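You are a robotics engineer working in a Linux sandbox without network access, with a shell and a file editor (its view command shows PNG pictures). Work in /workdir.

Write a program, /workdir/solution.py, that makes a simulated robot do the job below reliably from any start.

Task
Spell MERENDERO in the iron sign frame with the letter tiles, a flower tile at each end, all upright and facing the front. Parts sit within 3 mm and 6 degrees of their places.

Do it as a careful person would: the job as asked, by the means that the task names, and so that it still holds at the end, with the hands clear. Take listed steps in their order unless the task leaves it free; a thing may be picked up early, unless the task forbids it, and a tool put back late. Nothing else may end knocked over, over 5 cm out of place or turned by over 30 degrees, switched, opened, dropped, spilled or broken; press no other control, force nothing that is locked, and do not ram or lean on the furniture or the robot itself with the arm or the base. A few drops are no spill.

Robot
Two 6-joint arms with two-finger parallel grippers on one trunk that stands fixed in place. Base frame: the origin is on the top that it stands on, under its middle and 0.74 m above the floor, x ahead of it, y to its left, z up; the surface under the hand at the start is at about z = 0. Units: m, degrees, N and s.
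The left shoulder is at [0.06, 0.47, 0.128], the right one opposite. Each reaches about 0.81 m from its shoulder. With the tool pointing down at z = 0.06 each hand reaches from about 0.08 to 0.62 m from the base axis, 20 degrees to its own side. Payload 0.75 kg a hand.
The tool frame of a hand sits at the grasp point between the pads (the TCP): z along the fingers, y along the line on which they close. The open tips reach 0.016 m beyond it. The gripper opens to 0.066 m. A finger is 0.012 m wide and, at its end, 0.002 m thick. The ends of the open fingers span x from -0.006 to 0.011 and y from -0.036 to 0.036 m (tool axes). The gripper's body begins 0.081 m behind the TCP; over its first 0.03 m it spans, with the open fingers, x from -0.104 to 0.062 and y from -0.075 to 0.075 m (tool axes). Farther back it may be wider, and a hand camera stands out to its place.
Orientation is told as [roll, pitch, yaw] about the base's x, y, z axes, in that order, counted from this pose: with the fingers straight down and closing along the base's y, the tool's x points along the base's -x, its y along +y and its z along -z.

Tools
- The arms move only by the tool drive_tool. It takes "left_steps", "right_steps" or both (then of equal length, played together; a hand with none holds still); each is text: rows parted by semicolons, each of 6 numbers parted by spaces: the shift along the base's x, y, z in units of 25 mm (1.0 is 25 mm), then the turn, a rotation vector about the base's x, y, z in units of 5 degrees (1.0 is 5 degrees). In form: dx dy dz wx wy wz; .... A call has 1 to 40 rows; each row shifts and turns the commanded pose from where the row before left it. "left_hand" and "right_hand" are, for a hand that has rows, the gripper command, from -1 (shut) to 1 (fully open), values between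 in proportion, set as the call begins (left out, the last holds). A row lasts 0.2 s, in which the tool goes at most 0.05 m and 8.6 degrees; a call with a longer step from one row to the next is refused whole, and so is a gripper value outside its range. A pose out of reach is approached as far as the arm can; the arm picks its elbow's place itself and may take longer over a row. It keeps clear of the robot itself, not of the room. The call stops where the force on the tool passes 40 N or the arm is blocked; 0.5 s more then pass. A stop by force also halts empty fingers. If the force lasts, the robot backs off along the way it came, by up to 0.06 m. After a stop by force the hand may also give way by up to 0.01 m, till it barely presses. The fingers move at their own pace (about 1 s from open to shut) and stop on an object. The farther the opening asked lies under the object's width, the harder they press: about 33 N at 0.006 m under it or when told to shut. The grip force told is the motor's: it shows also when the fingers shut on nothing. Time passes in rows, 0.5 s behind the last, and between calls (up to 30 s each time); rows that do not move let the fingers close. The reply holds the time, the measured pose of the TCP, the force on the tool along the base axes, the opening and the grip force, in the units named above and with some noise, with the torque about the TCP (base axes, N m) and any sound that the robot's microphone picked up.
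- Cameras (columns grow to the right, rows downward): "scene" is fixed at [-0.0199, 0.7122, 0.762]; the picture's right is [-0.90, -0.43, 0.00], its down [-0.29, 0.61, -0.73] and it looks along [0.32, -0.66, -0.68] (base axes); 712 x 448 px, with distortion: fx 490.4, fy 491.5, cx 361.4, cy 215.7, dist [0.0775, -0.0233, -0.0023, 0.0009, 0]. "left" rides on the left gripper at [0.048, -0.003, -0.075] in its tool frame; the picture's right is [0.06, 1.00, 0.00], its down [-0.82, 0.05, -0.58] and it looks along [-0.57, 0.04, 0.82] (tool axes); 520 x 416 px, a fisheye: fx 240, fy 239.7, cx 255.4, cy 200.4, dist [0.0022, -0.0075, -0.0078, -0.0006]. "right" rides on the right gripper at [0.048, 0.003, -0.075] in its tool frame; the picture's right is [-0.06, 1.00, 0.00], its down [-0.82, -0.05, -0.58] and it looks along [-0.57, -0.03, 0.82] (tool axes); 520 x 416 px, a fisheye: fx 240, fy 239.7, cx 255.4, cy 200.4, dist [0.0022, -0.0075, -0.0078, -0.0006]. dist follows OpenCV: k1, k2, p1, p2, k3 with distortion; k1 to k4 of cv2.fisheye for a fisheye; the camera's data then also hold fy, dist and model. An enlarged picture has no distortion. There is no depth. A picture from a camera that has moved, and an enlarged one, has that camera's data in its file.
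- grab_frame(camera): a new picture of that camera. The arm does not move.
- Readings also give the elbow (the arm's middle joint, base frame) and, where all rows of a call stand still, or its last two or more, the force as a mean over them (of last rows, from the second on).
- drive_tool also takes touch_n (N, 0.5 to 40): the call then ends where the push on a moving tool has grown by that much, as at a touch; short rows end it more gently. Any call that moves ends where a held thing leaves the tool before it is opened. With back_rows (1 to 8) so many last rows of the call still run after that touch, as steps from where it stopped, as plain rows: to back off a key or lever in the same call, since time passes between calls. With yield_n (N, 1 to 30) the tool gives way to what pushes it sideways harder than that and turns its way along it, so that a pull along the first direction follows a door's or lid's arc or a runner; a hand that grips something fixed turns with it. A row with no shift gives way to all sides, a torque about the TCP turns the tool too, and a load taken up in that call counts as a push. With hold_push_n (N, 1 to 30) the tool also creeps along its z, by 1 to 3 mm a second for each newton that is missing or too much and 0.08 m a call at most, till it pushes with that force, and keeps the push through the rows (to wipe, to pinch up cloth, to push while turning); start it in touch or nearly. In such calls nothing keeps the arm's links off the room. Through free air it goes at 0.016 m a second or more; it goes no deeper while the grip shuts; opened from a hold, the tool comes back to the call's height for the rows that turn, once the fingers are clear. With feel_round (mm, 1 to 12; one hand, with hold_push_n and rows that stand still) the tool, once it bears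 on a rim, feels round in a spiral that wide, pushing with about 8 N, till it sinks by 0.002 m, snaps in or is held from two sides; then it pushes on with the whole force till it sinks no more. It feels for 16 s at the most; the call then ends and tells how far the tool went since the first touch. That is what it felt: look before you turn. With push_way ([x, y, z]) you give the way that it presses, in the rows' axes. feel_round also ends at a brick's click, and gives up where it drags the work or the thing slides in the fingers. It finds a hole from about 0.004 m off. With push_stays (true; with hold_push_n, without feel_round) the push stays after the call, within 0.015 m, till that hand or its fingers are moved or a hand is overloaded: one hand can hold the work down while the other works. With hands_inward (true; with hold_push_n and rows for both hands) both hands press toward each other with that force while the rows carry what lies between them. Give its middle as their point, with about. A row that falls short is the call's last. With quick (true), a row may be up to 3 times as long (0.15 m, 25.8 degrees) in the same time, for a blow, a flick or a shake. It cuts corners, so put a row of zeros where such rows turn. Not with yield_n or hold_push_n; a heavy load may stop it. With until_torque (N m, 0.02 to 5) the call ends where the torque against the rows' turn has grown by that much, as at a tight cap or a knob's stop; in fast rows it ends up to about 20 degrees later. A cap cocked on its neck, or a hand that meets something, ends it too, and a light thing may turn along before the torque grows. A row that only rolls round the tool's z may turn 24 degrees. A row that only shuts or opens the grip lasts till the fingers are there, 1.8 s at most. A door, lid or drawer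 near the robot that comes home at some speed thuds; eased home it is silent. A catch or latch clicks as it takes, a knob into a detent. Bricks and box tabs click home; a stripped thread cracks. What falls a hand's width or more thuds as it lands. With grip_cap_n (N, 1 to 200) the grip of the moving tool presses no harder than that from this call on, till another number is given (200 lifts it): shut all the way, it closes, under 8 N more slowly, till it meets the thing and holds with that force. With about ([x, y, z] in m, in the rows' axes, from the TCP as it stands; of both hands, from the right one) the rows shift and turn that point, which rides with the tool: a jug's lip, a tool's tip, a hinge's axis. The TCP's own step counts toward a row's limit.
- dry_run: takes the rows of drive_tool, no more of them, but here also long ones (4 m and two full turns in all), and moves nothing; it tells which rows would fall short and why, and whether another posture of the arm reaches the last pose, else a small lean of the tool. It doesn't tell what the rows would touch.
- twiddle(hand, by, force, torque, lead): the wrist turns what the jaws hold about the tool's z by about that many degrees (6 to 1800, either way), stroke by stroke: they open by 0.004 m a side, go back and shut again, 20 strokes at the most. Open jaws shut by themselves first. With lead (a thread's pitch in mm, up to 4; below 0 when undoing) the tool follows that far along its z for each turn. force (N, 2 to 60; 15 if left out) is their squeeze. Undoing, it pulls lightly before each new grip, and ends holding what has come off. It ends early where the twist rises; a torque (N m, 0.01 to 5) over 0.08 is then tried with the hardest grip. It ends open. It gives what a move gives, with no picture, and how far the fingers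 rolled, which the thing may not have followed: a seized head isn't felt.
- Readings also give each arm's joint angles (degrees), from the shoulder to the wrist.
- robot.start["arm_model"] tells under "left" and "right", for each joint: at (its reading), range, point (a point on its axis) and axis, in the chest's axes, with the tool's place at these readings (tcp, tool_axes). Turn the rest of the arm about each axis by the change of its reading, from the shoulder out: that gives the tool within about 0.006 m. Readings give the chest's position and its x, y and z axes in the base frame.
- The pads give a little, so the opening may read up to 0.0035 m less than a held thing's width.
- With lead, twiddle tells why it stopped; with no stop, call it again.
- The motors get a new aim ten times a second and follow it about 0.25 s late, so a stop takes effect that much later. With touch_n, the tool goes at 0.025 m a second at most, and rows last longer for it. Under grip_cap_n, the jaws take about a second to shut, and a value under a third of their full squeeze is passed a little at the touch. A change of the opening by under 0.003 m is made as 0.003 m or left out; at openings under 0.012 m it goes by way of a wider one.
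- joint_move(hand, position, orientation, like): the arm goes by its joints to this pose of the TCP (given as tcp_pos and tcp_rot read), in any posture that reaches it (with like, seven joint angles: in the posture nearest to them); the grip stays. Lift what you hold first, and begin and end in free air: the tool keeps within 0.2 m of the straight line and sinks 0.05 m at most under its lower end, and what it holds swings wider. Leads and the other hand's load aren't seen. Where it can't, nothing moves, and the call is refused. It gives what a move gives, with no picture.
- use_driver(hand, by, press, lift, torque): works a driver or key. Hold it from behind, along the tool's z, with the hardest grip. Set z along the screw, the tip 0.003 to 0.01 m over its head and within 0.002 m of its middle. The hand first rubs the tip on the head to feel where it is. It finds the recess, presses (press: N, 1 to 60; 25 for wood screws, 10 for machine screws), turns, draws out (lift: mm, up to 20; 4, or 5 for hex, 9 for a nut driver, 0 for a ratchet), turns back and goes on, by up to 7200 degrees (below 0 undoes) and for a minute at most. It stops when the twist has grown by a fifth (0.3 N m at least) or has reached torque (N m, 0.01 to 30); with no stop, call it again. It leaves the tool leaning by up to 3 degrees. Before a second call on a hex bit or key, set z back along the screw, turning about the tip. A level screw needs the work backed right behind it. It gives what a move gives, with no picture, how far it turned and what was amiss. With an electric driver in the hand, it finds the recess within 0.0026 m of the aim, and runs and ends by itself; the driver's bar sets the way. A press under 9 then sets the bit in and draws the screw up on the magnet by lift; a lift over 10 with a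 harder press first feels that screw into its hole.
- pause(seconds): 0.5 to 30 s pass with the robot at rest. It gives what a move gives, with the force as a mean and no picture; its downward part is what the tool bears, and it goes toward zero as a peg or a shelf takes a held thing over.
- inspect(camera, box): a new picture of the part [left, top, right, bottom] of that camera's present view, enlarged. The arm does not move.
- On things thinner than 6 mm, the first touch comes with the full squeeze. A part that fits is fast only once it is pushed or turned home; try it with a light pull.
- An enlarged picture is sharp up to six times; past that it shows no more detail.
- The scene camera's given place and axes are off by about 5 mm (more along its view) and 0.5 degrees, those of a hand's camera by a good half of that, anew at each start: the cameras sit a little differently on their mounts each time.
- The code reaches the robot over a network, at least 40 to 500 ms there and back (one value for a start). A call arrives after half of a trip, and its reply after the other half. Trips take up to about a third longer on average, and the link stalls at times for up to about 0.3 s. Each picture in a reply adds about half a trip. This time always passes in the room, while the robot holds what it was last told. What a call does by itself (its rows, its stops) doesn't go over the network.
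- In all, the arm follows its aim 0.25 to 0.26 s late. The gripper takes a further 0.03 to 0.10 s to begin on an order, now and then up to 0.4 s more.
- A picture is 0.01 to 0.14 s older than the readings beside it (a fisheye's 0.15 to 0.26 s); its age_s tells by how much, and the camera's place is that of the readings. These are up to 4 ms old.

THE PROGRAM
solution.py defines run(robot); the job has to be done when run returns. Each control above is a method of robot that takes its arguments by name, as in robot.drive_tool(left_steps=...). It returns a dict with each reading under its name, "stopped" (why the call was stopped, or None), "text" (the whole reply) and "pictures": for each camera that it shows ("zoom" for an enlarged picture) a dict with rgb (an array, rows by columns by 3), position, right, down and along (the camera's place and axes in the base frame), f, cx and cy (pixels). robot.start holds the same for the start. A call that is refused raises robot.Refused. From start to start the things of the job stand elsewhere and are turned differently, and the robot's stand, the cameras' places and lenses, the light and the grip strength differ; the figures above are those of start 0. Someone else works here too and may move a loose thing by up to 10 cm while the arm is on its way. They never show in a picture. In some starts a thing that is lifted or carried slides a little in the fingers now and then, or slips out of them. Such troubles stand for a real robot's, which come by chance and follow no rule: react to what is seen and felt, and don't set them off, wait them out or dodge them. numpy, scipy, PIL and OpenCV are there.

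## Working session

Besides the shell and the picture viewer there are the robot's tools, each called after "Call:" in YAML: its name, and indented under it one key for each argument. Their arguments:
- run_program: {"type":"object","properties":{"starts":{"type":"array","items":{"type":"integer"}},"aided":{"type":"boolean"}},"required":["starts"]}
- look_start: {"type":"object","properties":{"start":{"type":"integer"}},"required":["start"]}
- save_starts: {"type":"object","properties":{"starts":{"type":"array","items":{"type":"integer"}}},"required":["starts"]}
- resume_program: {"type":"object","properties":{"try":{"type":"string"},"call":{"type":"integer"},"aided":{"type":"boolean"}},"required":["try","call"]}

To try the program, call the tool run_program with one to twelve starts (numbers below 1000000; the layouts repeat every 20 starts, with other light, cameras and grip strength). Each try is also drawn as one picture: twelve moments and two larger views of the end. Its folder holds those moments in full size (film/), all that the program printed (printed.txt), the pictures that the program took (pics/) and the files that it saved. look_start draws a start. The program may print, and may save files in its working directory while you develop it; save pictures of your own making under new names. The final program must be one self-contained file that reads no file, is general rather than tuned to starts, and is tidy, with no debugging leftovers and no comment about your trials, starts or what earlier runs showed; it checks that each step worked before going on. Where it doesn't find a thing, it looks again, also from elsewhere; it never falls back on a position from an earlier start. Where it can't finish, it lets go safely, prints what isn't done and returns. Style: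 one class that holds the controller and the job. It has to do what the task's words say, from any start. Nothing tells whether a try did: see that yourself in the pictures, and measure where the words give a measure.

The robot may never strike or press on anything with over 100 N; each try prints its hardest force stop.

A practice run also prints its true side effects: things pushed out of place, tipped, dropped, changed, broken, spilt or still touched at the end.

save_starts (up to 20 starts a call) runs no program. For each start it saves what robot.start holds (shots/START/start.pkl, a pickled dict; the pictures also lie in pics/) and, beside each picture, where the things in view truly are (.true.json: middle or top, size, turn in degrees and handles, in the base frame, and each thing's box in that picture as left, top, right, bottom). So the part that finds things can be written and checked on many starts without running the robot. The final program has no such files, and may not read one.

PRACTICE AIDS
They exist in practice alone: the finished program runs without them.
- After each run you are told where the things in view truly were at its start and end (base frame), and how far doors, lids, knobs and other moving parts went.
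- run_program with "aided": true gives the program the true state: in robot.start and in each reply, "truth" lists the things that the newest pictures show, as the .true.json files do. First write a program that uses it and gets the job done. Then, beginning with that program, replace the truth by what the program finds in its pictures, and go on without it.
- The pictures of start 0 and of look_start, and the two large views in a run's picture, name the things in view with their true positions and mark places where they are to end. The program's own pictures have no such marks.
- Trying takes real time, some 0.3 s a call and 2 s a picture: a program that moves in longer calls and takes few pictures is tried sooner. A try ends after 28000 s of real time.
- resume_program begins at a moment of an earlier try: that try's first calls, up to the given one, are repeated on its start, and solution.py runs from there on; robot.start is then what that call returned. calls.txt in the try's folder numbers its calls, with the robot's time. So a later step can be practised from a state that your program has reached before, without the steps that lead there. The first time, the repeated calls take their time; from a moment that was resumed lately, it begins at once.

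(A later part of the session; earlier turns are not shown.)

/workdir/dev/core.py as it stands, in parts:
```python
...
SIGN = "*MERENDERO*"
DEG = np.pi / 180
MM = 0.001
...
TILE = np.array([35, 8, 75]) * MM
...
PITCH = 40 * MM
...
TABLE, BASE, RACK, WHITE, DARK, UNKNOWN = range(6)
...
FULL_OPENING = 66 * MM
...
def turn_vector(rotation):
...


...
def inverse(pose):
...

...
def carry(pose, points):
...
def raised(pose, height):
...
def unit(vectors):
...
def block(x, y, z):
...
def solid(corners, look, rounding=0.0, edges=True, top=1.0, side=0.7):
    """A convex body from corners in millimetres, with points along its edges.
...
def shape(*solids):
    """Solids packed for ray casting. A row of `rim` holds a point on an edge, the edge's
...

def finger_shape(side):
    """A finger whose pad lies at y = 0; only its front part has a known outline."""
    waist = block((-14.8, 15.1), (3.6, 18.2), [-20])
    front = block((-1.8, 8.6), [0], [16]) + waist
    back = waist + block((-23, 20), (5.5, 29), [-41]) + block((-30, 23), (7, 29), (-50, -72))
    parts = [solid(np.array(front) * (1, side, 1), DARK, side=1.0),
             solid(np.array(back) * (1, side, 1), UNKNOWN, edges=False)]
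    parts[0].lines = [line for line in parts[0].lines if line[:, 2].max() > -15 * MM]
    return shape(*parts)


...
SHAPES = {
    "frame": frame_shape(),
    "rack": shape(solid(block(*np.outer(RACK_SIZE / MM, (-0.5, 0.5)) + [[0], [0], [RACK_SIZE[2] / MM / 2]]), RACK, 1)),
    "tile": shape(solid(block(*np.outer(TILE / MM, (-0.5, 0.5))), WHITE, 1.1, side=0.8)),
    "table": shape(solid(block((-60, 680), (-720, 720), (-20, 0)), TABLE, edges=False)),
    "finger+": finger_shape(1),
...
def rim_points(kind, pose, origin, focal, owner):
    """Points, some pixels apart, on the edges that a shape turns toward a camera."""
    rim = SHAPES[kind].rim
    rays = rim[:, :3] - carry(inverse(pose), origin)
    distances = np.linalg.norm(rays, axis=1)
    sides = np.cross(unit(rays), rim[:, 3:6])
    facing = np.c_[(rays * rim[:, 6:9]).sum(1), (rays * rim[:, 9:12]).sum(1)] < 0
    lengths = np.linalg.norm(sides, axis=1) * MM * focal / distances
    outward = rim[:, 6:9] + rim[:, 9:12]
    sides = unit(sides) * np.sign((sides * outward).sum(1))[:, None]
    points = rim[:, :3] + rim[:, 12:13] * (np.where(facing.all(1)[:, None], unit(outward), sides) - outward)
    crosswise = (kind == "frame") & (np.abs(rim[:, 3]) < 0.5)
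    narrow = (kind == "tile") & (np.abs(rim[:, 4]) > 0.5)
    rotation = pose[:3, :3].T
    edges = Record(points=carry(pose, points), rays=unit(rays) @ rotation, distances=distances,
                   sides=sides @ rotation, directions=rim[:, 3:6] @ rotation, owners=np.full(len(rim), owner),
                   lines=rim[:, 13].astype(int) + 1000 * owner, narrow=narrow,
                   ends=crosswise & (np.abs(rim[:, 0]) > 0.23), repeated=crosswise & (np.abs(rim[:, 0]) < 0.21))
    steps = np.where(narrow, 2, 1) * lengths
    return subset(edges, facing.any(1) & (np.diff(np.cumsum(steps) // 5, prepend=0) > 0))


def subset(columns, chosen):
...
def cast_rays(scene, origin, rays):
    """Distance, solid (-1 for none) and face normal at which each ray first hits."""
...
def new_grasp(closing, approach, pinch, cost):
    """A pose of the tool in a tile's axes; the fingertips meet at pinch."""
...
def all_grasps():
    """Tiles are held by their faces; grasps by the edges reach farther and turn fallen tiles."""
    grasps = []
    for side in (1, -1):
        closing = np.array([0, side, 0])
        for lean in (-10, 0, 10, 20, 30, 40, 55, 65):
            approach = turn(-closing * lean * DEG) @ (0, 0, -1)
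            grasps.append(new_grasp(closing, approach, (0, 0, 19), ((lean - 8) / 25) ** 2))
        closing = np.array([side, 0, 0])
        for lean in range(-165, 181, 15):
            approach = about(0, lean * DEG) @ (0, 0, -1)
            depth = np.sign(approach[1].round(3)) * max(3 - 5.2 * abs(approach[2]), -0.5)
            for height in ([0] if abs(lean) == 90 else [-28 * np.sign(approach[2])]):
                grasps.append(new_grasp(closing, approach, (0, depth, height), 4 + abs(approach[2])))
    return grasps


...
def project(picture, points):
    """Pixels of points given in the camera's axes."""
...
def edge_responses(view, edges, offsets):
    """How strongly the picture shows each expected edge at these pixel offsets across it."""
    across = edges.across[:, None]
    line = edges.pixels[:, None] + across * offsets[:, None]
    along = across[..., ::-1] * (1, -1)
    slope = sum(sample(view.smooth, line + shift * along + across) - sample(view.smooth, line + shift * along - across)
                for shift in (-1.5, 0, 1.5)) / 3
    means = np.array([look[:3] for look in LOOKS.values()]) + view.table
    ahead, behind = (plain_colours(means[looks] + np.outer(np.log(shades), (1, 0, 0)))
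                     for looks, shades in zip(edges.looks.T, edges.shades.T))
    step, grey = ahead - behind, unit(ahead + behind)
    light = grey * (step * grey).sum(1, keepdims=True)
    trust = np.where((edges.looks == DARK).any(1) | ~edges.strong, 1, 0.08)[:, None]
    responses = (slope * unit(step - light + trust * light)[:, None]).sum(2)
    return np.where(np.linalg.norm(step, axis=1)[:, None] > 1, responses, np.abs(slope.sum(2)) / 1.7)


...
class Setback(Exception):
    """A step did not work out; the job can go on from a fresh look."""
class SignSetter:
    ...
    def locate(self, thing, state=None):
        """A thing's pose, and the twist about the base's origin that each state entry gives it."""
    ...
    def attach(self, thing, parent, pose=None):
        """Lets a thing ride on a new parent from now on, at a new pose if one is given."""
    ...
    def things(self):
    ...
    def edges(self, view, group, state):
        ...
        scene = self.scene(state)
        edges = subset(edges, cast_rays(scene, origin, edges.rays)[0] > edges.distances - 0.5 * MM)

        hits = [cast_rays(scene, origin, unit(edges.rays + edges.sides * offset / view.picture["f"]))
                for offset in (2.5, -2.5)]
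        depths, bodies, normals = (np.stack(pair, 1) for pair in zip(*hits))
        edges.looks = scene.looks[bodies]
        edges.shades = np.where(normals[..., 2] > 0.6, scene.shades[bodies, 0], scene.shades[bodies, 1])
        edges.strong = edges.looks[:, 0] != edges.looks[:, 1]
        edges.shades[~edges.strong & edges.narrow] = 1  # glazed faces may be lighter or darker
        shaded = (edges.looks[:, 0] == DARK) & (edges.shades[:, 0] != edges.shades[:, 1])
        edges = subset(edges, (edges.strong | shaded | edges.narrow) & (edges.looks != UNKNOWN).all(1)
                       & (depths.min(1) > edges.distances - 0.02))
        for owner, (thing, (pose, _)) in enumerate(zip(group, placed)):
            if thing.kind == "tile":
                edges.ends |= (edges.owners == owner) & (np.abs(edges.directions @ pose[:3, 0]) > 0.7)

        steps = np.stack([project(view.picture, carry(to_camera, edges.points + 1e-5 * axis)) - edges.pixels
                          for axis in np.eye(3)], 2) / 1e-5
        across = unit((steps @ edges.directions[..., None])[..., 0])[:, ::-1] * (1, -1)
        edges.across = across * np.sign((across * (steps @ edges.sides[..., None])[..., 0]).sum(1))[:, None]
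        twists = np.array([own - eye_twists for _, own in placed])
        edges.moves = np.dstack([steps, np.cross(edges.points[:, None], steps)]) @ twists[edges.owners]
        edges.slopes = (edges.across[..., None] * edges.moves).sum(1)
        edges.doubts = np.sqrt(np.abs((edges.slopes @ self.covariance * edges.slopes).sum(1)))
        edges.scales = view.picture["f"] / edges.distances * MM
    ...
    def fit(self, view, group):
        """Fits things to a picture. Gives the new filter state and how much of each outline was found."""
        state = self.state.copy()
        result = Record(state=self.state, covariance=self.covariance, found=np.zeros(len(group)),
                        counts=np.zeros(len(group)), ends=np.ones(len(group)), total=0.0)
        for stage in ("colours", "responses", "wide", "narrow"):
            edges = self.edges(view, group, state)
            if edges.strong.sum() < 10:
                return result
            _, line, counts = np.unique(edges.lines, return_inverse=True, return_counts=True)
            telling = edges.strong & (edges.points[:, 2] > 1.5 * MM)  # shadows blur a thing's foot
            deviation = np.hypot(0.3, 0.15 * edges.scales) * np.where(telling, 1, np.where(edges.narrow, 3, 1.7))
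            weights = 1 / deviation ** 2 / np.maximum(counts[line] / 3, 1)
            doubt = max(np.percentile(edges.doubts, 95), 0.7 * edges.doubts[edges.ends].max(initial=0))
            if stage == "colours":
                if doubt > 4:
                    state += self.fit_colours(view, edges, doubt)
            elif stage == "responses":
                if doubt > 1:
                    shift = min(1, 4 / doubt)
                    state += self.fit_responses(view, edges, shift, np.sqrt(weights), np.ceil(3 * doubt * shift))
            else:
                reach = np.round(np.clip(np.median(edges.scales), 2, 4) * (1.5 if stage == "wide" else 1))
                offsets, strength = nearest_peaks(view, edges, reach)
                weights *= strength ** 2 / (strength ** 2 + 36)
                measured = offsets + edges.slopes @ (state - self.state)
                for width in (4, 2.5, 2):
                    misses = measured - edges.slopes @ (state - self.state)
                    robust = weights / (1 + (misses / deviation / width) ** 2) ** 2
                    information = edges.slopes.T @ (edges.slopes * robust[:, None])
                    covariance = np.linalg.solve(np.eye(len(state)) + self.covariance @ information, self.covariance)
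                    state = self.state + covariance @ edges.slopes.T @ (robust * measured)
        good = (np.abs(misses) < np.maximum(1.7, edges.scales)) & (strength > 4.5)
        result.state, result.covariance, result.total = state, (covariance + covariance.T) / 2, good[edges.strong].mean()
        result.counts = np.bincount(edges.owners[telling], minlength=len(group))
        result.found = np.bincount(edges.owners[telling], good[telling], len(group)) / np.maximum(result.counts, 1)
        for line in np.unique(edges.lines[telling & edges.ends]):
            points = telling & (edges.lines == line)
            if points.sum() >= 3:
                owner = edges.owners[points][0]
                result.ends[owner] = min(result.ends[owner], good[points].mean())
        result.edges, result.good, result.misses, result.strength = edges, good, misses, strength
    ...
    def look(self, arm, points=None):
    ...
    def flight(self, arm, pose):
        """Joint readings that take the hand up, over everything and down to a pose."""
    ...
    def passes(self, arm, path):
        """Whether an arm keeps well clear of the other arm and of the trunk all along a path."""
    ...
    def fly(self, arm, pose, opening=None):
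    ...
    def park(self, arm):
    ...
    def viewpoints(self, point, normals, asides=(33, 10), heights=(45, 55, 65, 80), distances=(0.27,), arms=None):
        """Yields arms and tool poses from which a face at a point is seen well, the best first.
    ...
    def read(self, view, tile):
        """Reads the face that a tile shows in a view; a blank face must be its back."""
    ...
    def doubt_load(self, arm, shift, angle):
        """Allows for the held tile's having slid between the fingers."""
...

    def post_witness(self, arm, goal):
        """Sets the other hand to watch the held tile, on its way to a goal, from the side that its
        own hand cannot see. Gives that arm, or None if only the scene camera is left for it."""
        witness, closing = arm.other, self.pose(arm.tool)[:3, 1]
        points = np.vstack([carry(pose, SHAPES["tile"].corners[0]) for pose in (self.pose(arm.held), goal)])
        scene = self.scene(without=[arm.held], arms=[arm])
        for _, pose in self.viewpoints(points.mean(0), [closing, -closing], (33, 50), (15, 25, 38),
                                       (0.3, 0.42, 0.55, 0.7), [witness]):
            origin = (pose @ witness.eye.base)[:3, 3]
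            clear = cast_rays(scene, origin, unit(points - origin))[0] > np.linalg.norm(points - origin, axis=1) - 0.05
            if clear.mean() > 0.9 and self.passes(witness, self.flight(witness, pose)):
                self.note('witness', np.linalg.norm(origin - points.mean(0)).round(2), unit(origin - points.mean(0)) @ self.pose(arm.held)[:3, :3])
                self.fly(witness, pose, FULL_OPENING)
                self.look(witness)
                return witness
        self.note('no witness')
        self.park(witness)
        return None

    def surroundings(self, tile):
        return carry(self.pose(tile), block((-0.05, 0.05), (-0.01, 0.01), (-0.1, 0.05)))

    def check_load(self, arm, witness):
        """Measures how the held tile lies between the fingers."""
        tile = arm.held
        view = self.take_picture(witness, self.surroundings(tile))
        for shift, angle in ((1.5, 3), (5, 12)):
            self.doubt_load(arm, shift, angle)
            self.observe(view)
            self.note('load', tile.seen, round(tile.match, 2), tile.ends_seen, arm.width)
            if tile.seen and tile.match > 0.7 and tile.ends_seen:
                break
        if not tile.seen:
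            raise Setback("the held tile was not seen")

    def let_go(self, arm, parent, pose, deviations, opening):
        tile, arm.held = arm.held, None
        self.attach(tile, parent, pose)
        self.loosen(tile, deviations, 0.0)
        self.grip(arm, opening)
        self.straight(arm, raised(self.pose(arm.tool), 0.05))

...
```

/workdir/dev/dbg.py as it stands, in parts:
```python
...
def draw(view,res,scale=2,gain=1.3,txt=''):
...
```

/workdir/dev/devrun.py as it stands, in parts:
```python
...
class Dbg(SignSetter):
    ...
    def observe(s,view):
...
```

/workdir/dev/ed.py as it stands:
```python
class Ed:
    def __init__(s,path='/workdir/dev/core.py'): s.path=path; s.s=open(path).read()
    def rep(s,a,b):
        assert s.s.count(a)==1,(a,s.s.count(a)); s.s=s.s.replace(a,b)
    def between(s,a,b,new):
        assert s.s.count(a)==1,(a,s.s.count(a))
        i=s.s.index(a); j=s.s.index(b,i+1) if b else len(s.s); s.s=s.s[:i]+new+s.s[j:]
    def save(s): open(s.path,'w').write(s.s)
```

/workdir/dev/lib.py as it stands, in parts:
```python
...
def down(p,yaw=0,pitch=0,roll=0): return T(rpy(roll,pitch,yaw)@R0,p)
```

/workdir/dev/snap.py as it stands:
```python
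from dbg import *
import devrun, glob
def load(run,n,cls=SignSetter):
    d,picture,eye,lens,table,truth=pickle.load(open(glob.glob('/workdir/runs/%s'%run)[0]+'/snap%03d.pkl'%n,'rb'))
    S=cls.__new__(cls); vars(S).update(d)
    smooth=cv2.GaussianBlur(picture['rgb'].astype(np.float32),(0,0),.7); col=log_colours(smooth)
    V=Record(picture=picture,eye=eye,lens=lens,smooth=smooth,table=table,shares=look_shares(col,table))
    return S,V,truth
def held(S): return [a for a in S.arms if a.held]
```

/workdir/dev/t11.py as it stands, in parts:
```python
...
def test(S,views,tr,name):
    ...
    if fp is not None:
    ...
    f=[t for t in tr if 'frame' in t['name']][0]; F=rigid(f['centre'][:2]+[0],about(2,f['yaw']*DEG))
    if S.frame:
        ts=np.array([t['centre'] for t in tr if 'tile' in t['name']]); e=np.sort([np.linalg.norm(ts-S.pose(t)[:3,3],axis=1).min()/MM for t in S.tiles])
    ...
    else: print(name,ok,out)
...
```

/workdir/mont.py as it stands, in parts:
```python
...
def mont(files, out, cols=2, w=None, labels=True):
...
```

View /workdir/pics/a.png

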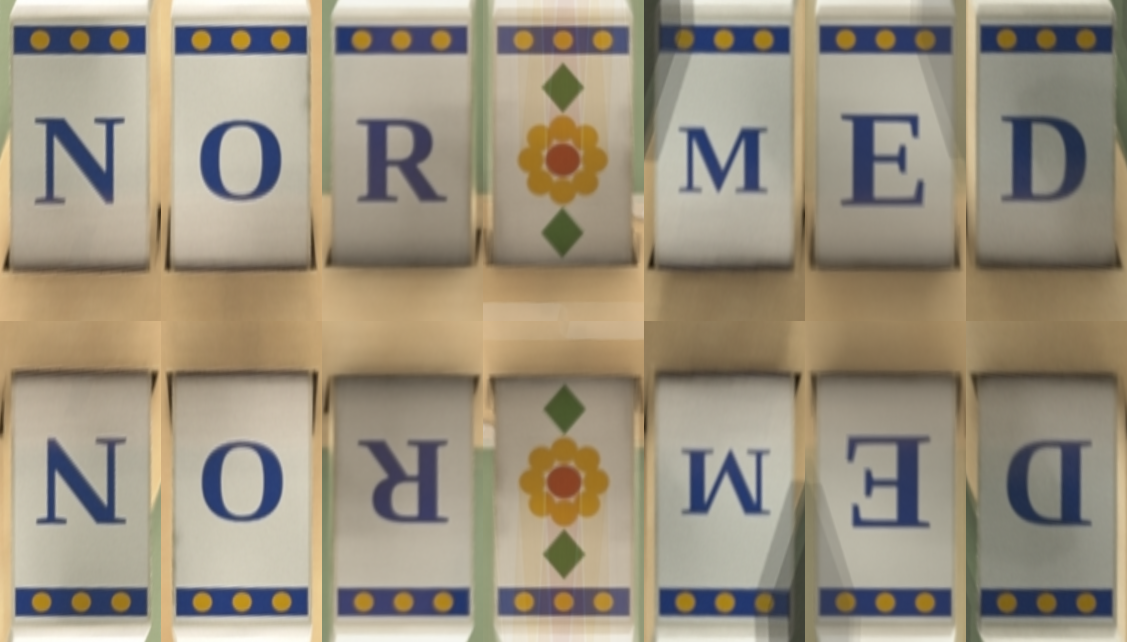

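```bash
cd /workdir/dev; cat > edit4.py <<'EOF'
from ed import Ed
e=Ed()
e.rep('''def finger_shape(side):''','''def tile_shape():
    """A tile; the borders of the blue bands on its front count as edges 12 to 15, looking into the bands."""
    form = shape(solid(block(*np.outer(TILE / MM, (-0.5, 0.5))), WHITE, 1.1, side=0.8))
    for line, (z, way) in enumerate(((33.7, -1), (26.9, 1), (-26.9, -1), (-33.7, 1)), 12):
        border = [(x * MM, -TILE[1] / 2, z * MM, 1, 0, 0, 0, -1, 0, 0, 1, way, 0, line) for x in range(-15, 16)]
        form.rim = np.vstack([form.rim, border])
    return form


def finger_shape(side):''')
e.rep('''"tile": shape(solid(block(*np.outer(TILE / MM, (-0.5, 0.5))), WHITE, 1.1, side=0.8)),''','''"tile": tile_shape(),''')
e.rep("lines=rim[:, 13].astype(int) + 1000 * owner, narrow=narrow,\n                   ends=crosswise & (np.abs(rim[:, 0]) > 0.23), repeated","""lines=rim[:, 13].astype(int) + 1000 * owner, narrow=narrow,
                   printed=(kind == "tile") & (rim[:, 13] >= 12),
                   ends=crosswise & (np.abs(rim[:, 0]) > 0.23) | (kind == "tile") & (np.abs(rim[:, 3]) > 0.5),
                   repeated""")
e.between("        edges.strong = edges.looks[:, 0]","        steps = np.stack([project(",'''        read = np.array([thing.kind == "tile" and thing.letter is not None for thing in group])[edges.owners]
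        known = (edges.looks != UNKNOWN).all(1)
        edges.strong = known & (edges.looks[:, 0] != edges.looks[:, 1]) & ~edges.printed
        edges.shades[~edges.strong & edges.narrow] = 1  # glazed faces may be lighter or darker
        edges.shades[edges.printed] = (0.3, 0.8)
        shaded = (edges.looks[:, 0] == DARK) & (edges.shades[:, 0] != edges.shades[:, 1])
        banded = edges.printed & read & (edges.looks == WHITE).all(1)
        lone = read & (edges.looks == (UNKNOWN, WHITE)).all(1) & (depths[:, 0] > edges.distances + 0.08)
        edges.looks[lone], edges.shades[lone] = WHITE, 1
        edges.telling = (edges.strong | banded | lone) & (edges.points[:, 2] > 1.5 * MM)  # shadows blur a thing's foot
        edges = subset(edges, (edges.strong | banded | lone | known & ~edges.printed & (shaded | edges.narrow))
                       & (depths.min(1) > edges.distances - 0.02))

''')
e.rep("np.abs(slope.sum(2)) / 1.7)","np.linalg.norm(slope, axis=2))")
e.rep("            if edges.strong.sum() < 10:\n","            if edges.telling.sum() < 10:\n")
e.rep("            telling = edges.strong & (edges.points[:, 2] > 1.5 * MM)  # shadows blur a thing's foot\n","            telling = edges.telling\n")
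e.rep("                if doubt > 4:\n","                if doubt > 4 and edges.strong.sum() >= 10:\n")
e.rep("good[edges.strong].mean()","good[telling].mean()")
e.rep("new_grasp(closing, approach, (0, 0, 19),","new_grasp(closing, approach, (0, 0, 13),")
e.between("    def post_witness(self, arm, goal):","    def let_go(self",'''    def post_witness(self, arm, goal):
        """Sets the other hand to watch the held tile, on its way to a goal, from the side that its
        own hand cannot see. Gives that arm, or None if only the scene camera is left for it."""
        witness, pose = arm.other, self.pose(arm.held)
        points = np.vstack([carry(place, SHAPES["tile"].corners[0]) for place in (pose, goal)])
        side = self.pose(arm.tool)[:3, 1] * np.copysign(1, -self.pose(arm.tool)[:3, 1] @ pose[:3, 1])
        scene, options = self.scene(without=[arm.held], arms=[arm]), []
        for _, viewpoint in islice(self.viewpoints(points.mean(0), [side, -0.75 * side], (33, 50), (24, 32, 42),
                                                   (0.3, 0.42, 0.55, 0.7), [witness]), 60):
            origin = (viewpoint @ witness.eye.base)[:3, 3]
            depths, bodies, _ = cast_rays(scene, origin, unit(points - origin))
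            if (depths > np.linalg.norm(points - origin, axis=1) - 0.05).mean() > 0.9:
                plain = np.isin(scene.looks[bodies], (TABLE, BASE, DARK)).mean()
                options.append((0.012 * len(options) - plain, viewpoint))
        for _, viewpoint in sorted(options, key=lambda entry: entry[0]):
            if self.passes(witness, self.flight(witness, viewpoint)):
                origin = (viewpoint @ witness.eye.base)[:3, 3]
                self.note('witness', np.linalg.norm(origin - points.mean(0)).round(2), unit(origin - points.mean(0)) @ pose[:3, :3])
                self.fly(witness, viewpoint, FULL_OPENING)
                self.look(witness)
                return witness
        self.note('no witness')
        self.park(witness)
        return None

    def surroundings(self, tile):
        return carry(self.pose(tile), block((-0.05, 0.05), (-0.01, 0.01), (-0.1, 0.05)))

    def check_load(self, arm, witness):
        """Measures how the held tile lies between the fingers, in which it may have slid down."""
        tile, trials = arm.held, []
        view = self.take_picture(witness, self.surroundings(tile))
        self.doubt_load(arm, 2.5, 5)
        start = self.pose(tile)
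        for slide in np.array([0, 7, 14, 21, -7]) * MM:
            self.attach(tile, arm.tool, raised(start, -slide))
            result = self.fit(view, [tile])
            trials.append((result.found[0] + 0.2 * result.ends[0] - 2 * abs(slide), self.locate(tile, result.state)[0]))
            if trials[-1][0] > 1:
                break
        self.attach(tile, arm.tool, max(trials, key=lambda trial: trial[0])[1])
        self.observe(view)
        self.note('load', tile.seen, round(tile.match, 2), tile.ends_seen, np.array([t[0] for t in trials]), 'slid', (inverse(start) @ self.pose(tile))[:3, 3] / MM, turn_vector((inverse(start) @ self.pose(tile))[:3, :3])[1:2] / DEG)
        if not tile.seen:
            raise Setback("the held tile was not seen")

''')
e.save()
EOF
python3 edit4.py
cat > t21.py <<'EOF'
# replay check_load on witness snapshots
from snap import *
import glob,subprocess
class T(SignSetter):
    def take_picture(s,a,p=None): return s.V
    def note(s,*w): print('   ',*w,end=' ')
    def fit(s,view,group):
        s.res=super().fit(view,group); return s.res
fs=[]
for a in sys.argv[1:]:
    run,n=a.split(':'); S,V,TR=load(run,int(n),T); S.V=V; arm=held(S)[0]; t=arm.held; t0=time.time()
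    print(a,end='')
    try: S.check_load(arm,arm.other)
    except Setback as e: print(e,end='')
    tt=min([x for x in TR if 'tile' in x['name']],key=lambda x:np.linalg.norm(x['centre']-S.pose(t)[:3,3]))
    print('true-est',(tt['centre']-S.pose(t)[:3,3])@S.pose(t)[:3,:3]/MM,'tilt',tt['tilt'],'est %.1f'%np.degrees(np.arccos(S.pose(t)[2,2])),'%.1fs'%(time.time()-t0))
    im=draw(V,S.res,txt=a)
    for p,ok in zip(S.res.edges.pixels,S.res.good): cv2.circle(im,tuple(((p+.5)*2-.5).round().astype(int)),2,(0,255,0) if ok else (0,0,255),-1)
    fs.append(im)
mont(fs,'/workdir/pics/a.png',4,480)
EOF
python3 t21.py 012_start9:42 012_start9:44 012_start9:24 012_start9:26 012_start8:13 012_start8:22 012_start8:49 012_start8:51 012_start1:17 012_start2:25 012_start10:22 012_start6:104
```

```text
012_start9:42    load True 0.98 True [0.67 1.07] slid [-2.33 -0.52 -8.86] [2.13] true-est [ 1.01 -4.01 -0.51] tilt 3 est 3.1 0.3s
012_start9:44    load True 0.94 False [0.46 1.13] slid [ -0.08  -0.   -10.32] [-2.31] true-est [ 0.15 -4.43 -0.11] tilt 2 est 2.1 0.4s
012_start9:24    load True 0.9 False [0.9  0.77 0.5  0.44 0.88] slid [ 0.31 -0.74  1.08] [0.38] true-est [ 0.44 -3.76 -0.27] tilt 0 est 1.2 0.5s
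012_start9:26    load True 0.93 True [1.1] slid [ 2.03 -1.18  0.05] [5.28] true-est [ 0.5  -3.28 -0.63] tilt 6 est 5.1 0.4s
012_start8:13    load True 0.7 False [0.72 0.7  0.31 0.25 0.68] slid [-1.23 -0.   -0.2 ] [1.1] true-est [ 1.   -0.7   0.12] tilt 1 est 0.6 0.6s
012_start8:22    load True 0.93 False [0.64 1.01] slid [  0.59   0.74 -16.74] [-1.48] true-est [-0.48 -0.76 -1.02] tilt 1 est 1.2 0.3s
012_start8:49    load True 0.85 False [0.84 0.81 0.82 0.33 0.81] slid [-1.45 -0.08 -0.34] [0.04] true-est [ 0.18 -1.43 -0.89] tilt 1 est 0.8 0.5s
012_start8:51    load True 0.62 False [0.7  0.36 0.21 0.18 0.68] slid [ 1.07 -0.19  0.54] [4.92] true-est [-0.06 -0.41 -0.47] tilt 3 est 4.8 0.5s
012_start1:17    load True 0.94 True [1.06] slid [ 1.09 -0.04  1.47] [-0.01] true-est [-3.63  5.67 -1.31] tilt 1 est 1.4 0.2s
012_start2:25    load True 1.0 True [1.17] slid [ 2.04  0.53 -4.85] [-0.04] true-est [-1.92 -0.95 -1.31] tilt 2 est 1.6 0.1s
012_start10:22    load True 0.94 True [1.04] slid [ 0.17 -0.95  0.87] [0.08] true-est [ 2.8  -5.71 -0.31] tilt 1 est 1.2 0.2s
012_start6:104    load True 0.96 True [1.15] slid [-0.04  0.38 -0.05] [0.89] true-est [-4.05 -5.7  -0.28] tilt 0 est 0.2 0.2s
```

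View /workdir/pics/a.png

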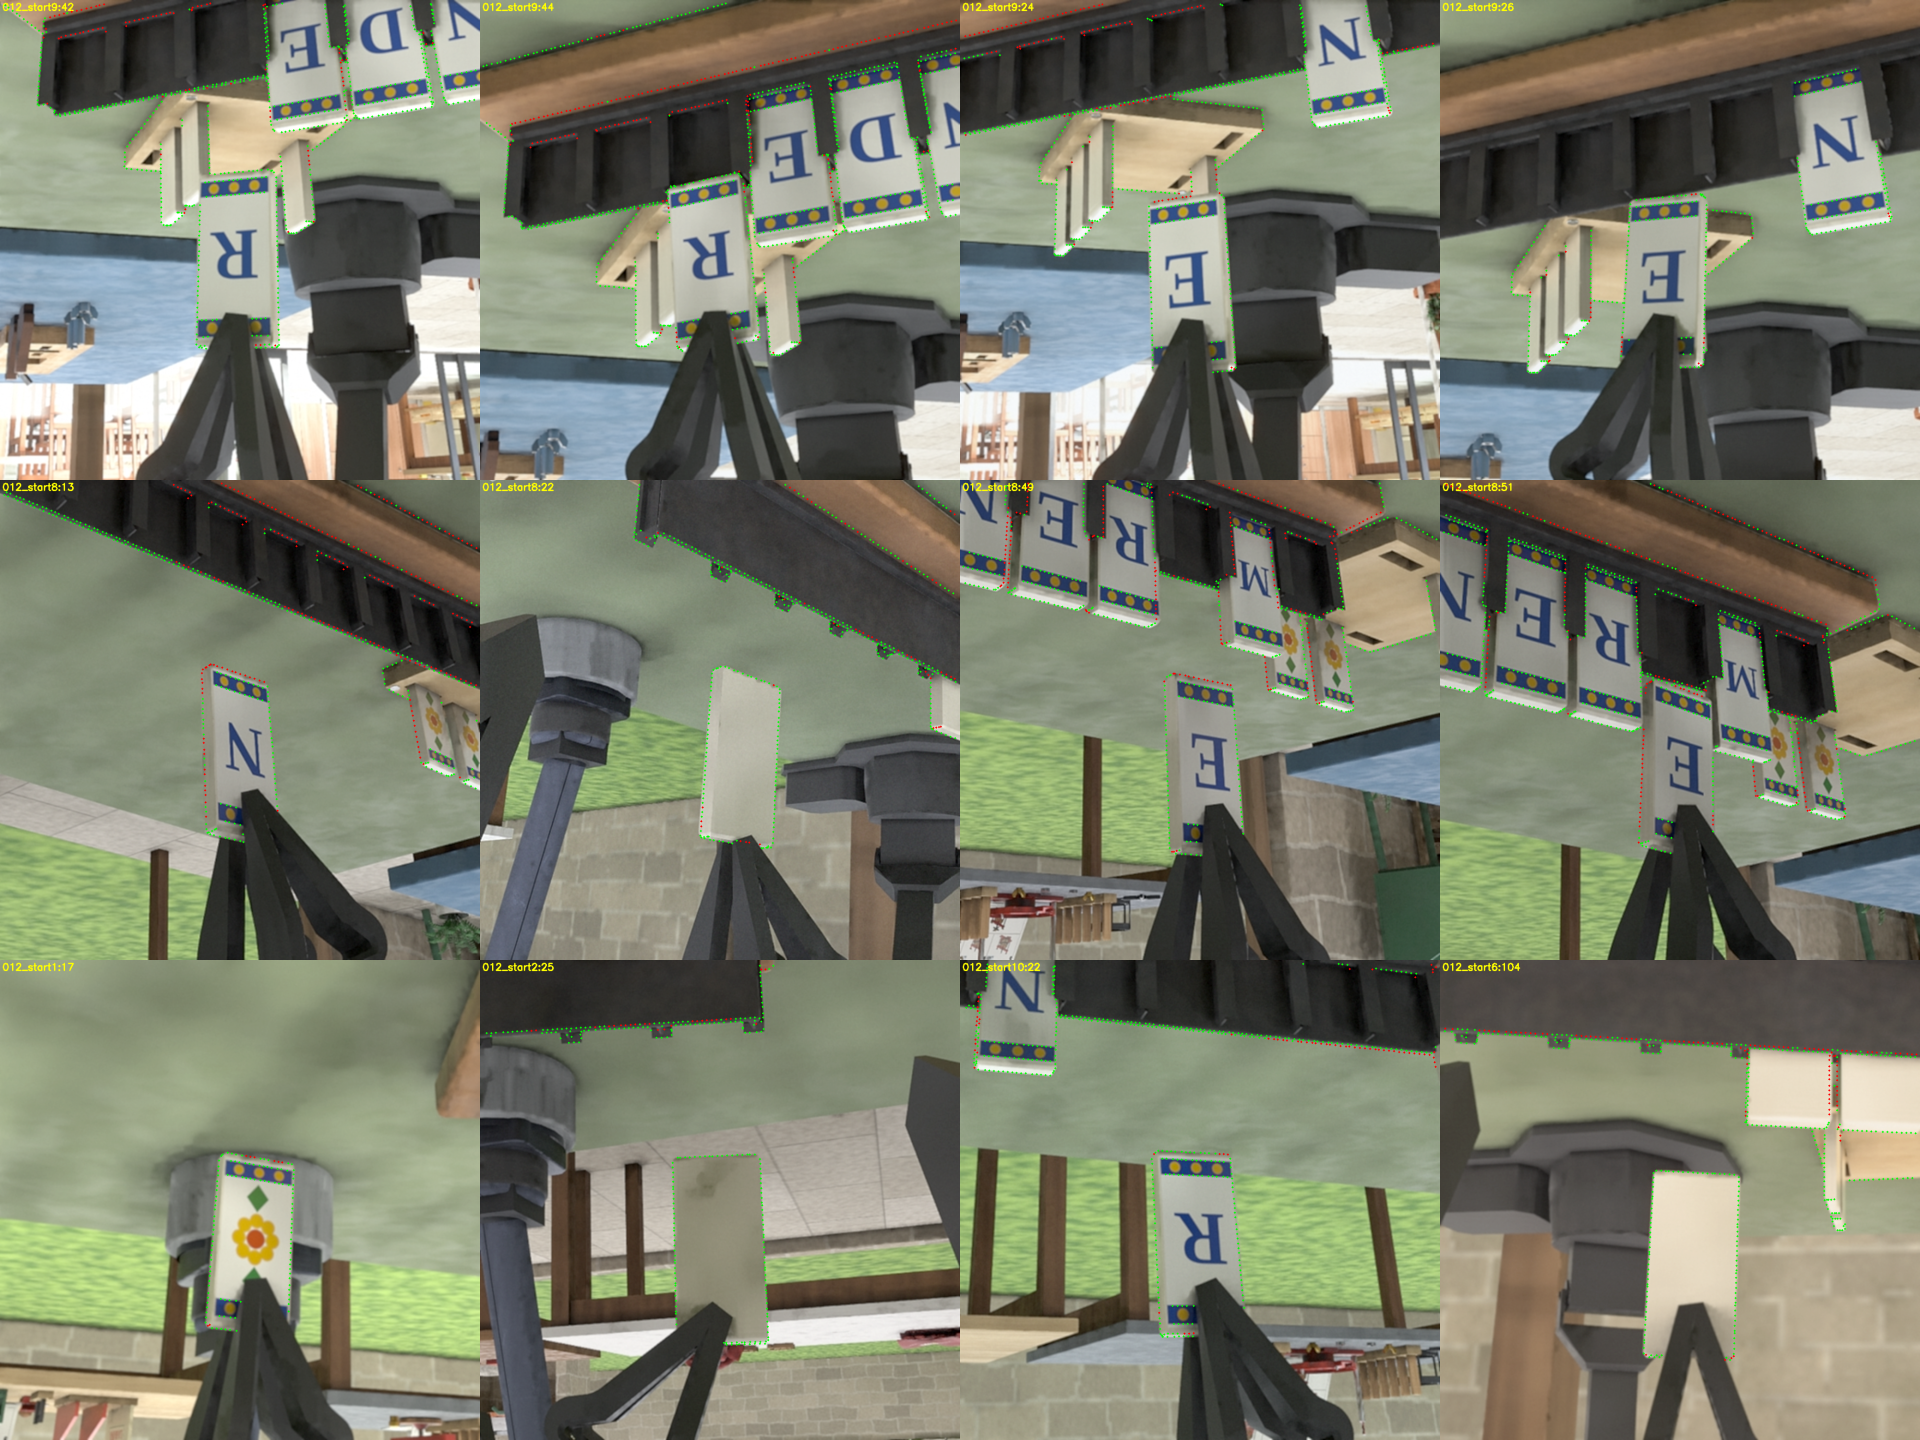

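```bash
cd /workdir/dev; cat > t22.py <<'EOF'
from snap import *
import collections
st=collections.defaultdict(list)
rim=SHAPES['frame'].rim
for run in ('012_start9','012_start8','012_start6'):
  for n in range(12,100):
    try: S,V,T=load(run,n)
    except FileNotFoundError: break
    if V.picture.get('model')=='fisheye' or any(a.held and a.eye is V.eye for a in S.arms) or n%2: continue
    r=S.fit(V,S.things()); e=r.edges
    for l in np.unique(e.lines[(e.owners==0)]):
        m=e.lines==l; p=rim[rim[:,13]==l]
        if abs(p[0,3])>.9 and len(p)>300 and m.sum()>10:
            st[(l,tuple((p[0,1:3]/MM).round(1)),bool(e.telling[m].mean()>.5))].append((r.good[m].mean(),np.median(r.misses[m]/e.scales[m]),np.median(r.strength[m])))
for k,v in sorted(st.items()): print(k,len(v),np.mean(v,0),np.std(v,0))
S,V,T=load('012_start9',44); r=S.fit(V,S.things()); im=draw(V,r,scale=4)
S,V,T=load('012_start8',51); r=S.fit(V,S.things()); im2=draw(V,r,scale=4)
cv2.imwrite('/workdir/pics/a.png',np.vstack([im[50:750,:1500],im2[:700,500:2000]]))
EOF
python3 t22.py
```

```text
(np.int64(1), (np.float64(40.0), np.float64(0.0)), False) 12 [0.6  0.14 4.98] [0.18 0.17 0.58]
(np.int64(1), (np.float64(40.0), np.float64(0.0)), True) 2 [0.57 0.06 4.62] [0.04 0.09 0.02]
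(np.int64(2), (np.float64(-40.0), np.float64(0.0)), False) 7 [0.33 0.01 4.12] [0.29 0.31 0.83]
(np.int64(2), (np.float64(-40.0), np.float64(0.0)), True) 4 [ 0.33 -0.07  4.01] [0.05 0.1  0.12]
(np.int64(11), (np.float64(40.0), np.float64(20.0)), True) 6 [ 1.   -0.05 17.16] [0.   0.11 1.68]
(np.int64(13), (np.float64(11.8), np.float64(20.0)), True) 22 [ 0.25 -0.97  4.2 ] [0.24 0.46 6.35]
(np.int64(14), (np.float64(-11.8), np.float64(20.0)), True) 17 [ 0.49 -0.91 19.92] [ 0.39  0.26 17.66]
(np.int64(30), (np.float64(4.6), np.float64(72.0)), False) 23 [ 0.65 -0.16 30.37] [ 0.28  0.57 26.77]
(np.int64(30), (np.float64(4.6), np.float64(72.0)), True) 27 [ 0.97  0.11 69.41] [ 0.04  0.05 20.4 ]
(np.int64(35), (np.float64(7.6), np.float64(72.0)), False) 27 [ 0.48 -0.47  7.36] [ 0.18  0.38 13.47]
(np.int64(35), (np.float64(7.6), np.float64(72.0)), True) 23 [ 0.9  -0.31 58.27] [ 0.18  0.21 17.4 ]
(np.int64(47), (np.float64(-4.6), np.float64(30.5)), False) 13 [ 0.49  0.19 16.73] [ 0.37  0.84 11.84]
(np.int64(47), (np.float64(-4.6), np.float64(30.5)), True) 6 [ 0.83  0.25 21.42] [0.17 0.45 9.76]
```

View /workdir/pics/a.png

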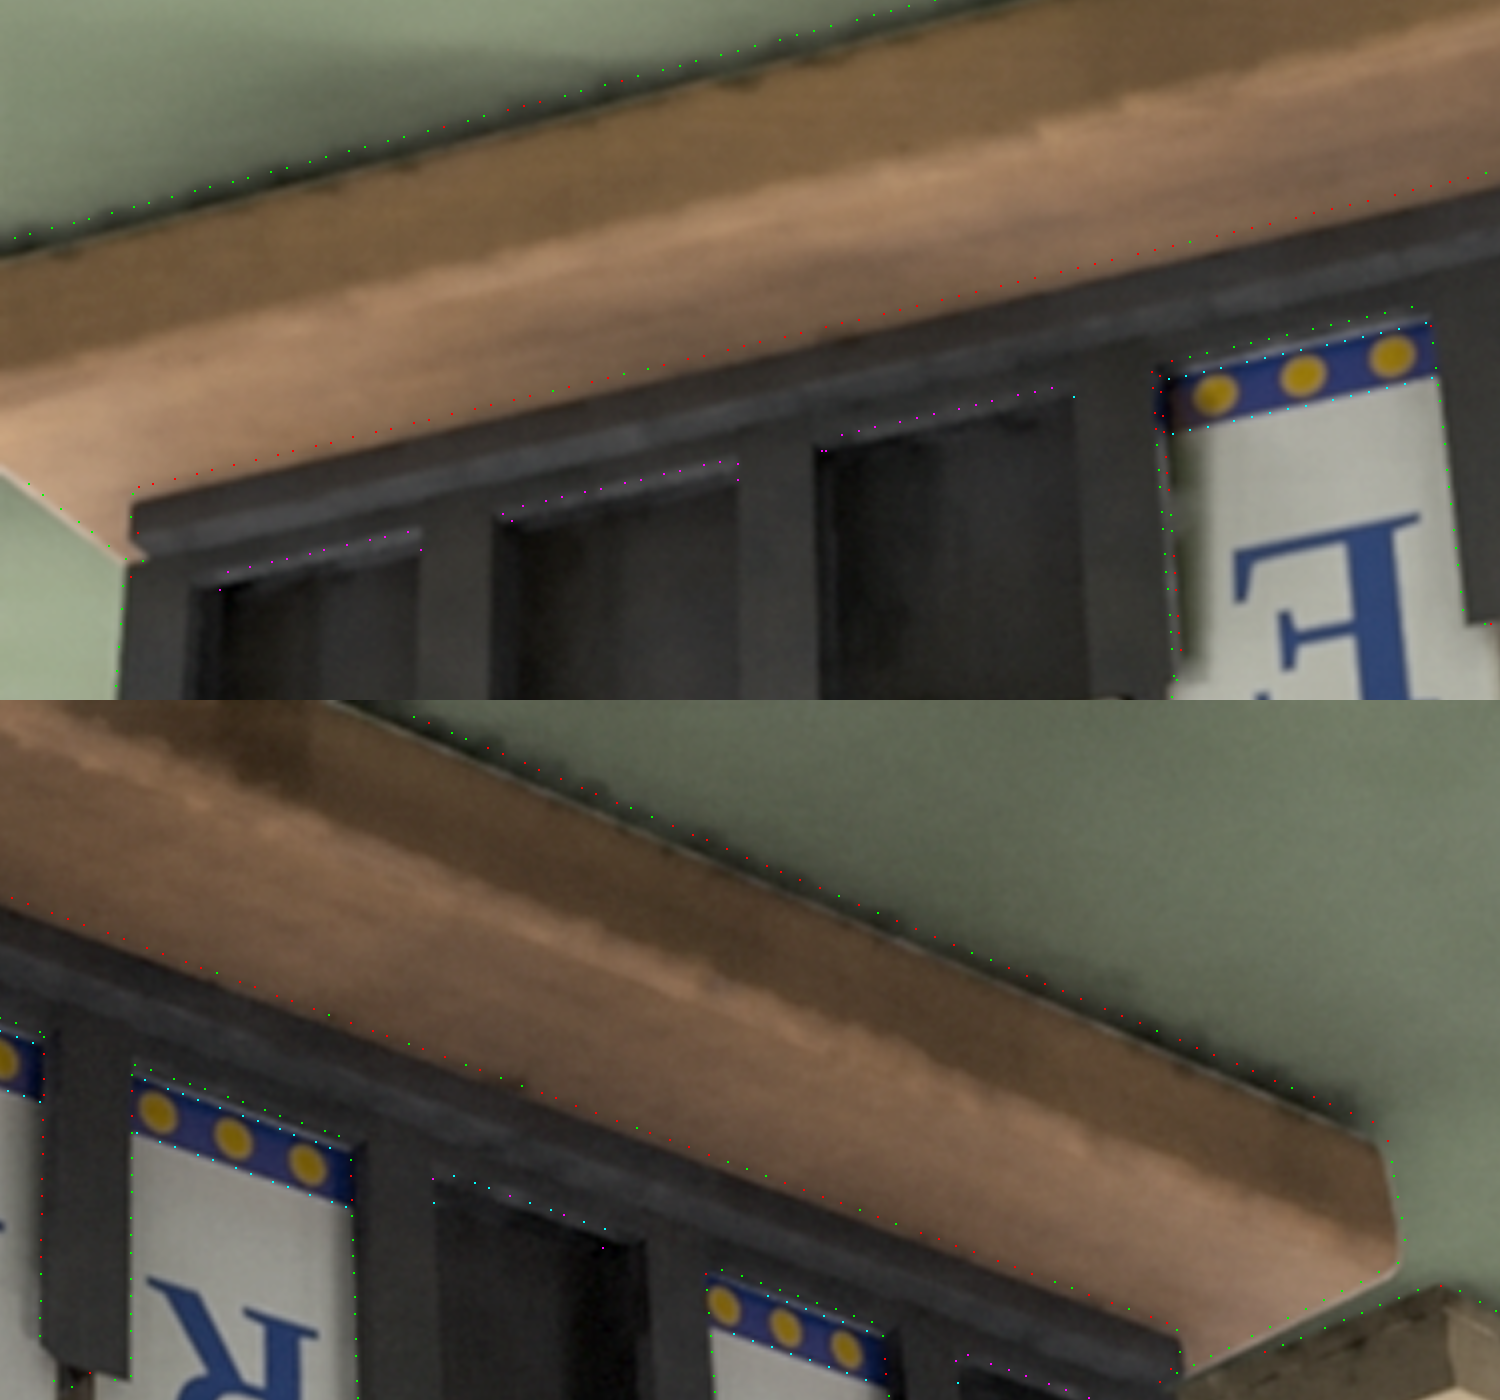

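```bash
cd /workdir/dev; cat > t23.py <<'EOF'
from snap import *
import core,collections
def fs(h=20,r=2.5,w=11.8,s=26,lip=30.5,sr=1.5,top=72,br=1):
    solids = [solid(block((-234, 234), (-40, 40), (0, h)), BASE, r, side=0.85),
              solid(block((-222, 222), (-w, w), (h, s)), DARK, sr, top=0.7),
              solid(block((-220, 220), (-4.6, 4.6), (26, 28.1)), DARK, edges=False, top=0.35),
              solid(block((-222, 222), (4.6, 7.6), (s, top)), DARK, br),
              solid(block((-222, 222), (-7.6, -4.6), (s, lip)), DARK, top=0.7)]
    for x in (np.arange(len(SIGN) + 1) - len(SIGN) / 2) * PITCH / MM:
        rib = block((x - 2, x + 2), (-4.6, 4.6), (28, 67)) + block([x], (-4.6, 4.6), [70])
        flange = block((x - 4.5, x + 4.5), (-7.6, -4.6), (30, 67)) + block((x - 4.5, x + 4.5), [-7.6], [70.2])
        solids += [solid(rib, DARK), solid(flange, DARK)]
    return shape(*solids)
D=[]
for run in ('012_start9','012_start8','012_start6'):
  for n in range(3,100,3):
    try: S,V,T=load(run,n)
    except FileNotFoundError: break
    if V.picture.get('model')!='fisheye' and S.frame: D.append((S,V))
print(len(D))
for kw in [{},dict(h=22,s=28,lip=32),dict(h=22,s=28,lip=32,sr=.7),dict(h=21.5,s=28,lip=31.5,sr=.7,w=11.6),dict(h=22,s=28,lip=32,sr=.7,r=3.5,w=11.6)]:
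    SHAPES['frame']=fs(**kw); rim=SHAPES['frame'].rim; st=collections.defaultdict(list); tot=[]
    for S,V in D:
        r=S.fit(V,S.things())
        if r.counts[0]<10: continue
        e=r.edges; tot.append(r.found[0])
        for l in np.unique(e.lines[(e.owners==0)]):
            m=(e.lines==l)&e.telling; p=rim[rim[:,13]==l]
            if abs(p[0,3])>.9 and len(p)>300 and m.sum()>10:
                st[tuple(float(x) for x in (p[0,1:3]/MM).round(1))].append((r.good[m].mean(),np.median(r.misses[m]/e.scales[m])))
    print(kw,'mean %.3f min'%np.mean(tot),np.sort(tot)[:4])
    print('   ','; '.join('%s n%d %s'%(k,len(v),np.mean(v,0)) for k,v in sorted(st.items())))
EOF
python3 t23.py
```

```text
50
{} mean 0.794 min [0.52 0.53 0.54 0.57]
    (-40.0, 0.0) n3 [ 0.33 -0.09]; (-40.0, 20.0) n7 [ 0.89 -0.68]; (-11.8, 20.0) n15 [ 0.38 -0.96]; (-11.8, 26.0) n7 [ 0.9  -0.32]; (-4.6, 30.5) n9 [0.97 0.41]; (4.6, 72.0) n21 [0.96 0.16]; (7.6, 72.0) n20 [ 0.91 -0.26]; (11.8, 20.0) n13 [ 0.2  -1.05]; (11.8, 26.0) n5 [ 0.97 -0.12]; (40.0, 0.0) n1 [ 0.55 -0.14]; (40.0, 20.0) n12 [ 0.88 -0.59]
{'h': 22, 's': 28, 'lip': 32} mean 0.886 min [0.44 0.65 0.74 0.77]
    (-40.0, 0.0) n3 [ 0.31 -0.21]; (-40.0, 22.0) n7 [ 0.83 -0.68]; (-11.8, 22.0) n15 [1.   0.22]; (-11.8, 28.0) n7 [ 0.85 -0.49]; (-4.6, 32.0) n9 [ 0.93 -0.52]; (4.6, 72.0) n21 [0.97 0.18]; (7.6, 72.0) n19 [ 0.95 -0.18]; (11.8, 22.0) n13 [1.  0.1]; (11.8, 28.0) n5 [ 0.96 -0.28]; (40.0, 0.0) n1 [ 0.55 -0.15]; (40.0, 22.0) n12 [ 0.64 -0.69]
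{'h': 22, 's': 28, 'lip': 32, 'sr': 0.7} mean 0.885 min [0.45 0.68 0.7  0.74]
    (-40.0, 0.0) n3 [ 0.31 -0.17]; (-40.0, 22.0) n7 [ 0.82 -0.55]; (-11.8, 22.0) n15 [ 1.   -0.03]; (-11.8, 28.0) n7 [ 0.81 -0.58]; (-4.6, 32.0) n9 [ 0.92 -0.57]; (4.6, 72.0) n21 [0.97 0.15]; (7.6, 72.0) n20 [ 0.94 -0.21]; (11.8, 22.0) n13 [ 1.   -0.17]; (11.8, 28.0) n5 [ 0.95 -0.27]; (40.0, 0.0) n1 [ 0.45 -0.04]; (40.0, 22.0) n12 [ 0.64 -0.7 ]
{'h': 21.5, 's': 28, 'lip': 31.5, 'sr': 0.7, 'w': 11.6} mean 0.905 min [0.71 0.72 0.72 0.76]
    (-40.0, 0.0) n3 [ 0.34 -0.15]; (-40.0, 21.5) n8 [ 0.85 -0.71]; (-11.6, 21.5) n15 [ 1.   -0.24]; (-11.6, 28.0) n7 [ 0.91 -0.3 ]; (-4.6, 31.5) n9 [ 0.91 -0.2 ]; (4.6, 72.0) n21 [0.98 0.12]; (7.6, 72.0) n20 [ 0.92 -0.23]; (11.6, 21.5) n13 [ 1.   -0.46]; (11.6, 28.0) n5 [ 0.95 -0.12]; (40.0, 0.0) n1 [ 0.45 -0.06]; (40.0, 21.5) n12 [ 0.73 -0.64]
{'h': 22, 's': 28, 'lip': 32, 'sr': 0.7, 'r': 3.5, 'w': 11.6} mean 0.900 min [0.64 0.72 0.73 0.74]
    (-40.0, 0.0) n5 [0.24 0.16]; (-40.0, 22.0) n7 [ 0.88 -0.67]; (-11.6, 22.0) n15 [1.   0.06]; (-11.6, 28.0) n7 [ 0.9 -0.3]; (-4.6, 32.0) n9 [ 0.92 -0.57]; (4.6, 72.0) n21 [0.97 0.16]; (7.6, 72.0) n19 [ 0.94 -0.18]; (11.6, 22.0) n13 [ 1.   -0.06]; (11.6, 28.0) n5 [ 0.97 -0.12]; (40.0, 0.0) n3 [0.49 0.1 ]; (40.0, 22.0) n12 [ 0.74 -0.89]
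```

```bash
cd /workdir/dev; python3 - <<'EOF'
s=open('t23.py').read()
s=s.replace("def fs(h=20,r=2.5,w=11.8,s=26,lip=30.5,sr=1.5,top=72,br=1):","def fs(h=22,r=3.5,w=11.6,s=28,lip=31.3,sr=1.5,top=72,br=1,W=40,L=234):").replace("block((-234, 234), (-40, 40), (0, h))","block((-L, L), (-W, W), (0, h))")
s=s.replace(s[s.index("for kw in"):s.index("\n",s.index("for kw in"))],"for kw in [dict(W=39.3),dict(W=39.3,L=233.4,sr=1.2,w=11.4),dict(r=5,sr=1.2,w=11.4)]:")
s=s.replace("if abs(p[0,3])>.9 and len(p)>300 and m.sum()>10:","if (abs(p[0,3])>.9 and len(p)>300 or abs(p[0,0])>.23 and len(p)>60) and m.sum()>6:").replace("p[0,1:3]/MM","np.abs(p.mean(0)[:3])/MM")
s=s.replace("if V.picture.get('model')!='fisheye' and S.frame:","if S.frame:")
open('t23.py','w').write(s)
EOF
python3 t23.py
```

```text
99
{'W': 39.3} mean 0.895 min [0.69 0.69 0.69 0.71]
    (0.0, 4.6, 31.3) n11 [ 0.94 -0.1 ]; (0.0, 4.6, 72.0) n44 [ 0.95 -0.03]; (0.0, 7.6, 31.3) n4 [ 0.69 -0.44]; (0.0, 7.6, 72.0) n49 [ 0.86 -0.24]; (0.0, 11.6, 22.0) n55 [0.98 0.3 ]; (0.0, 11.6, 28.0) n39 [0.75 0.36]; (0.0, 39.3, 0.0) n20 [ 0.53 -0.45]; (0.0, 39.3, 22.0) n47 [0.97 0.03]; (234.0, 0.0, 0.0) n7 [ 0.66 -1.32]; (234.0, 0.0, 22.0) n26 [ 0.74 -0.39]
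{'W': 39.3, 'L': 233.4, 'sr': 1.2, 'w': 11.4} mean 0.897 min [0.67 0.67 0.71 0.73]
    (0.0, 4.6, 31.3) n11 [ 0.94 -0.09]; (0.0, 4.6, 72.0) n44 [ 0.95 -0.05]; (0.0, 7.6, 31.3) n4 [0.74 0.17]; (0.0, 7.6, 72.0) n51 [ 0.87 -0.19]; (0.0, 11.4, 22.0) n55 [0.98 0.32]; (0.0, 11.4, 28.0) n39 [0.74 0.49]; (0.0, 39.3, 0.0) n20 [ 0.58 -0.41]; (0.0, 39.3, 22.0) n47 [0.96 0.02]; (233.4, 0.0, 0.0) n7 [ 0.8  -0.81]; (233.4, 0.0, 22.0) n24 [ 0.82 -0.36]
{'r': 5, 'sr': 1.2, 'w': 11.4} mean 0.885 min [0.64 0.7  0.7  0.72]
    (0.0, 4.6, 31.3) n11 [ 0.93 -0.12]; (0.0, 4.6, 72.0) n44 [ 0.96 -0.12]; (0.0, 7.6, 31.3) n3 [0.78 0.73]; (0.0, 7.6, 72.0) n52 [ 0.84 -0.32]; (0.0, 11.4, 22.0) n55 [0.98 0.33]; (0.0, 11.4, 28.0) n39 [0.73 0.49]; (0.0, 40.0, 0.0) n25 [ 0.53 -0.33]; (0.0, 40.0, 22.0) n48 [ 0.94 -0.31]; (234.0, 0.0, 0.0) n8 [ 0.79 -0.76]; (234.0, 0.0, 22.0) n25 [ 0.81 -0.33]
```

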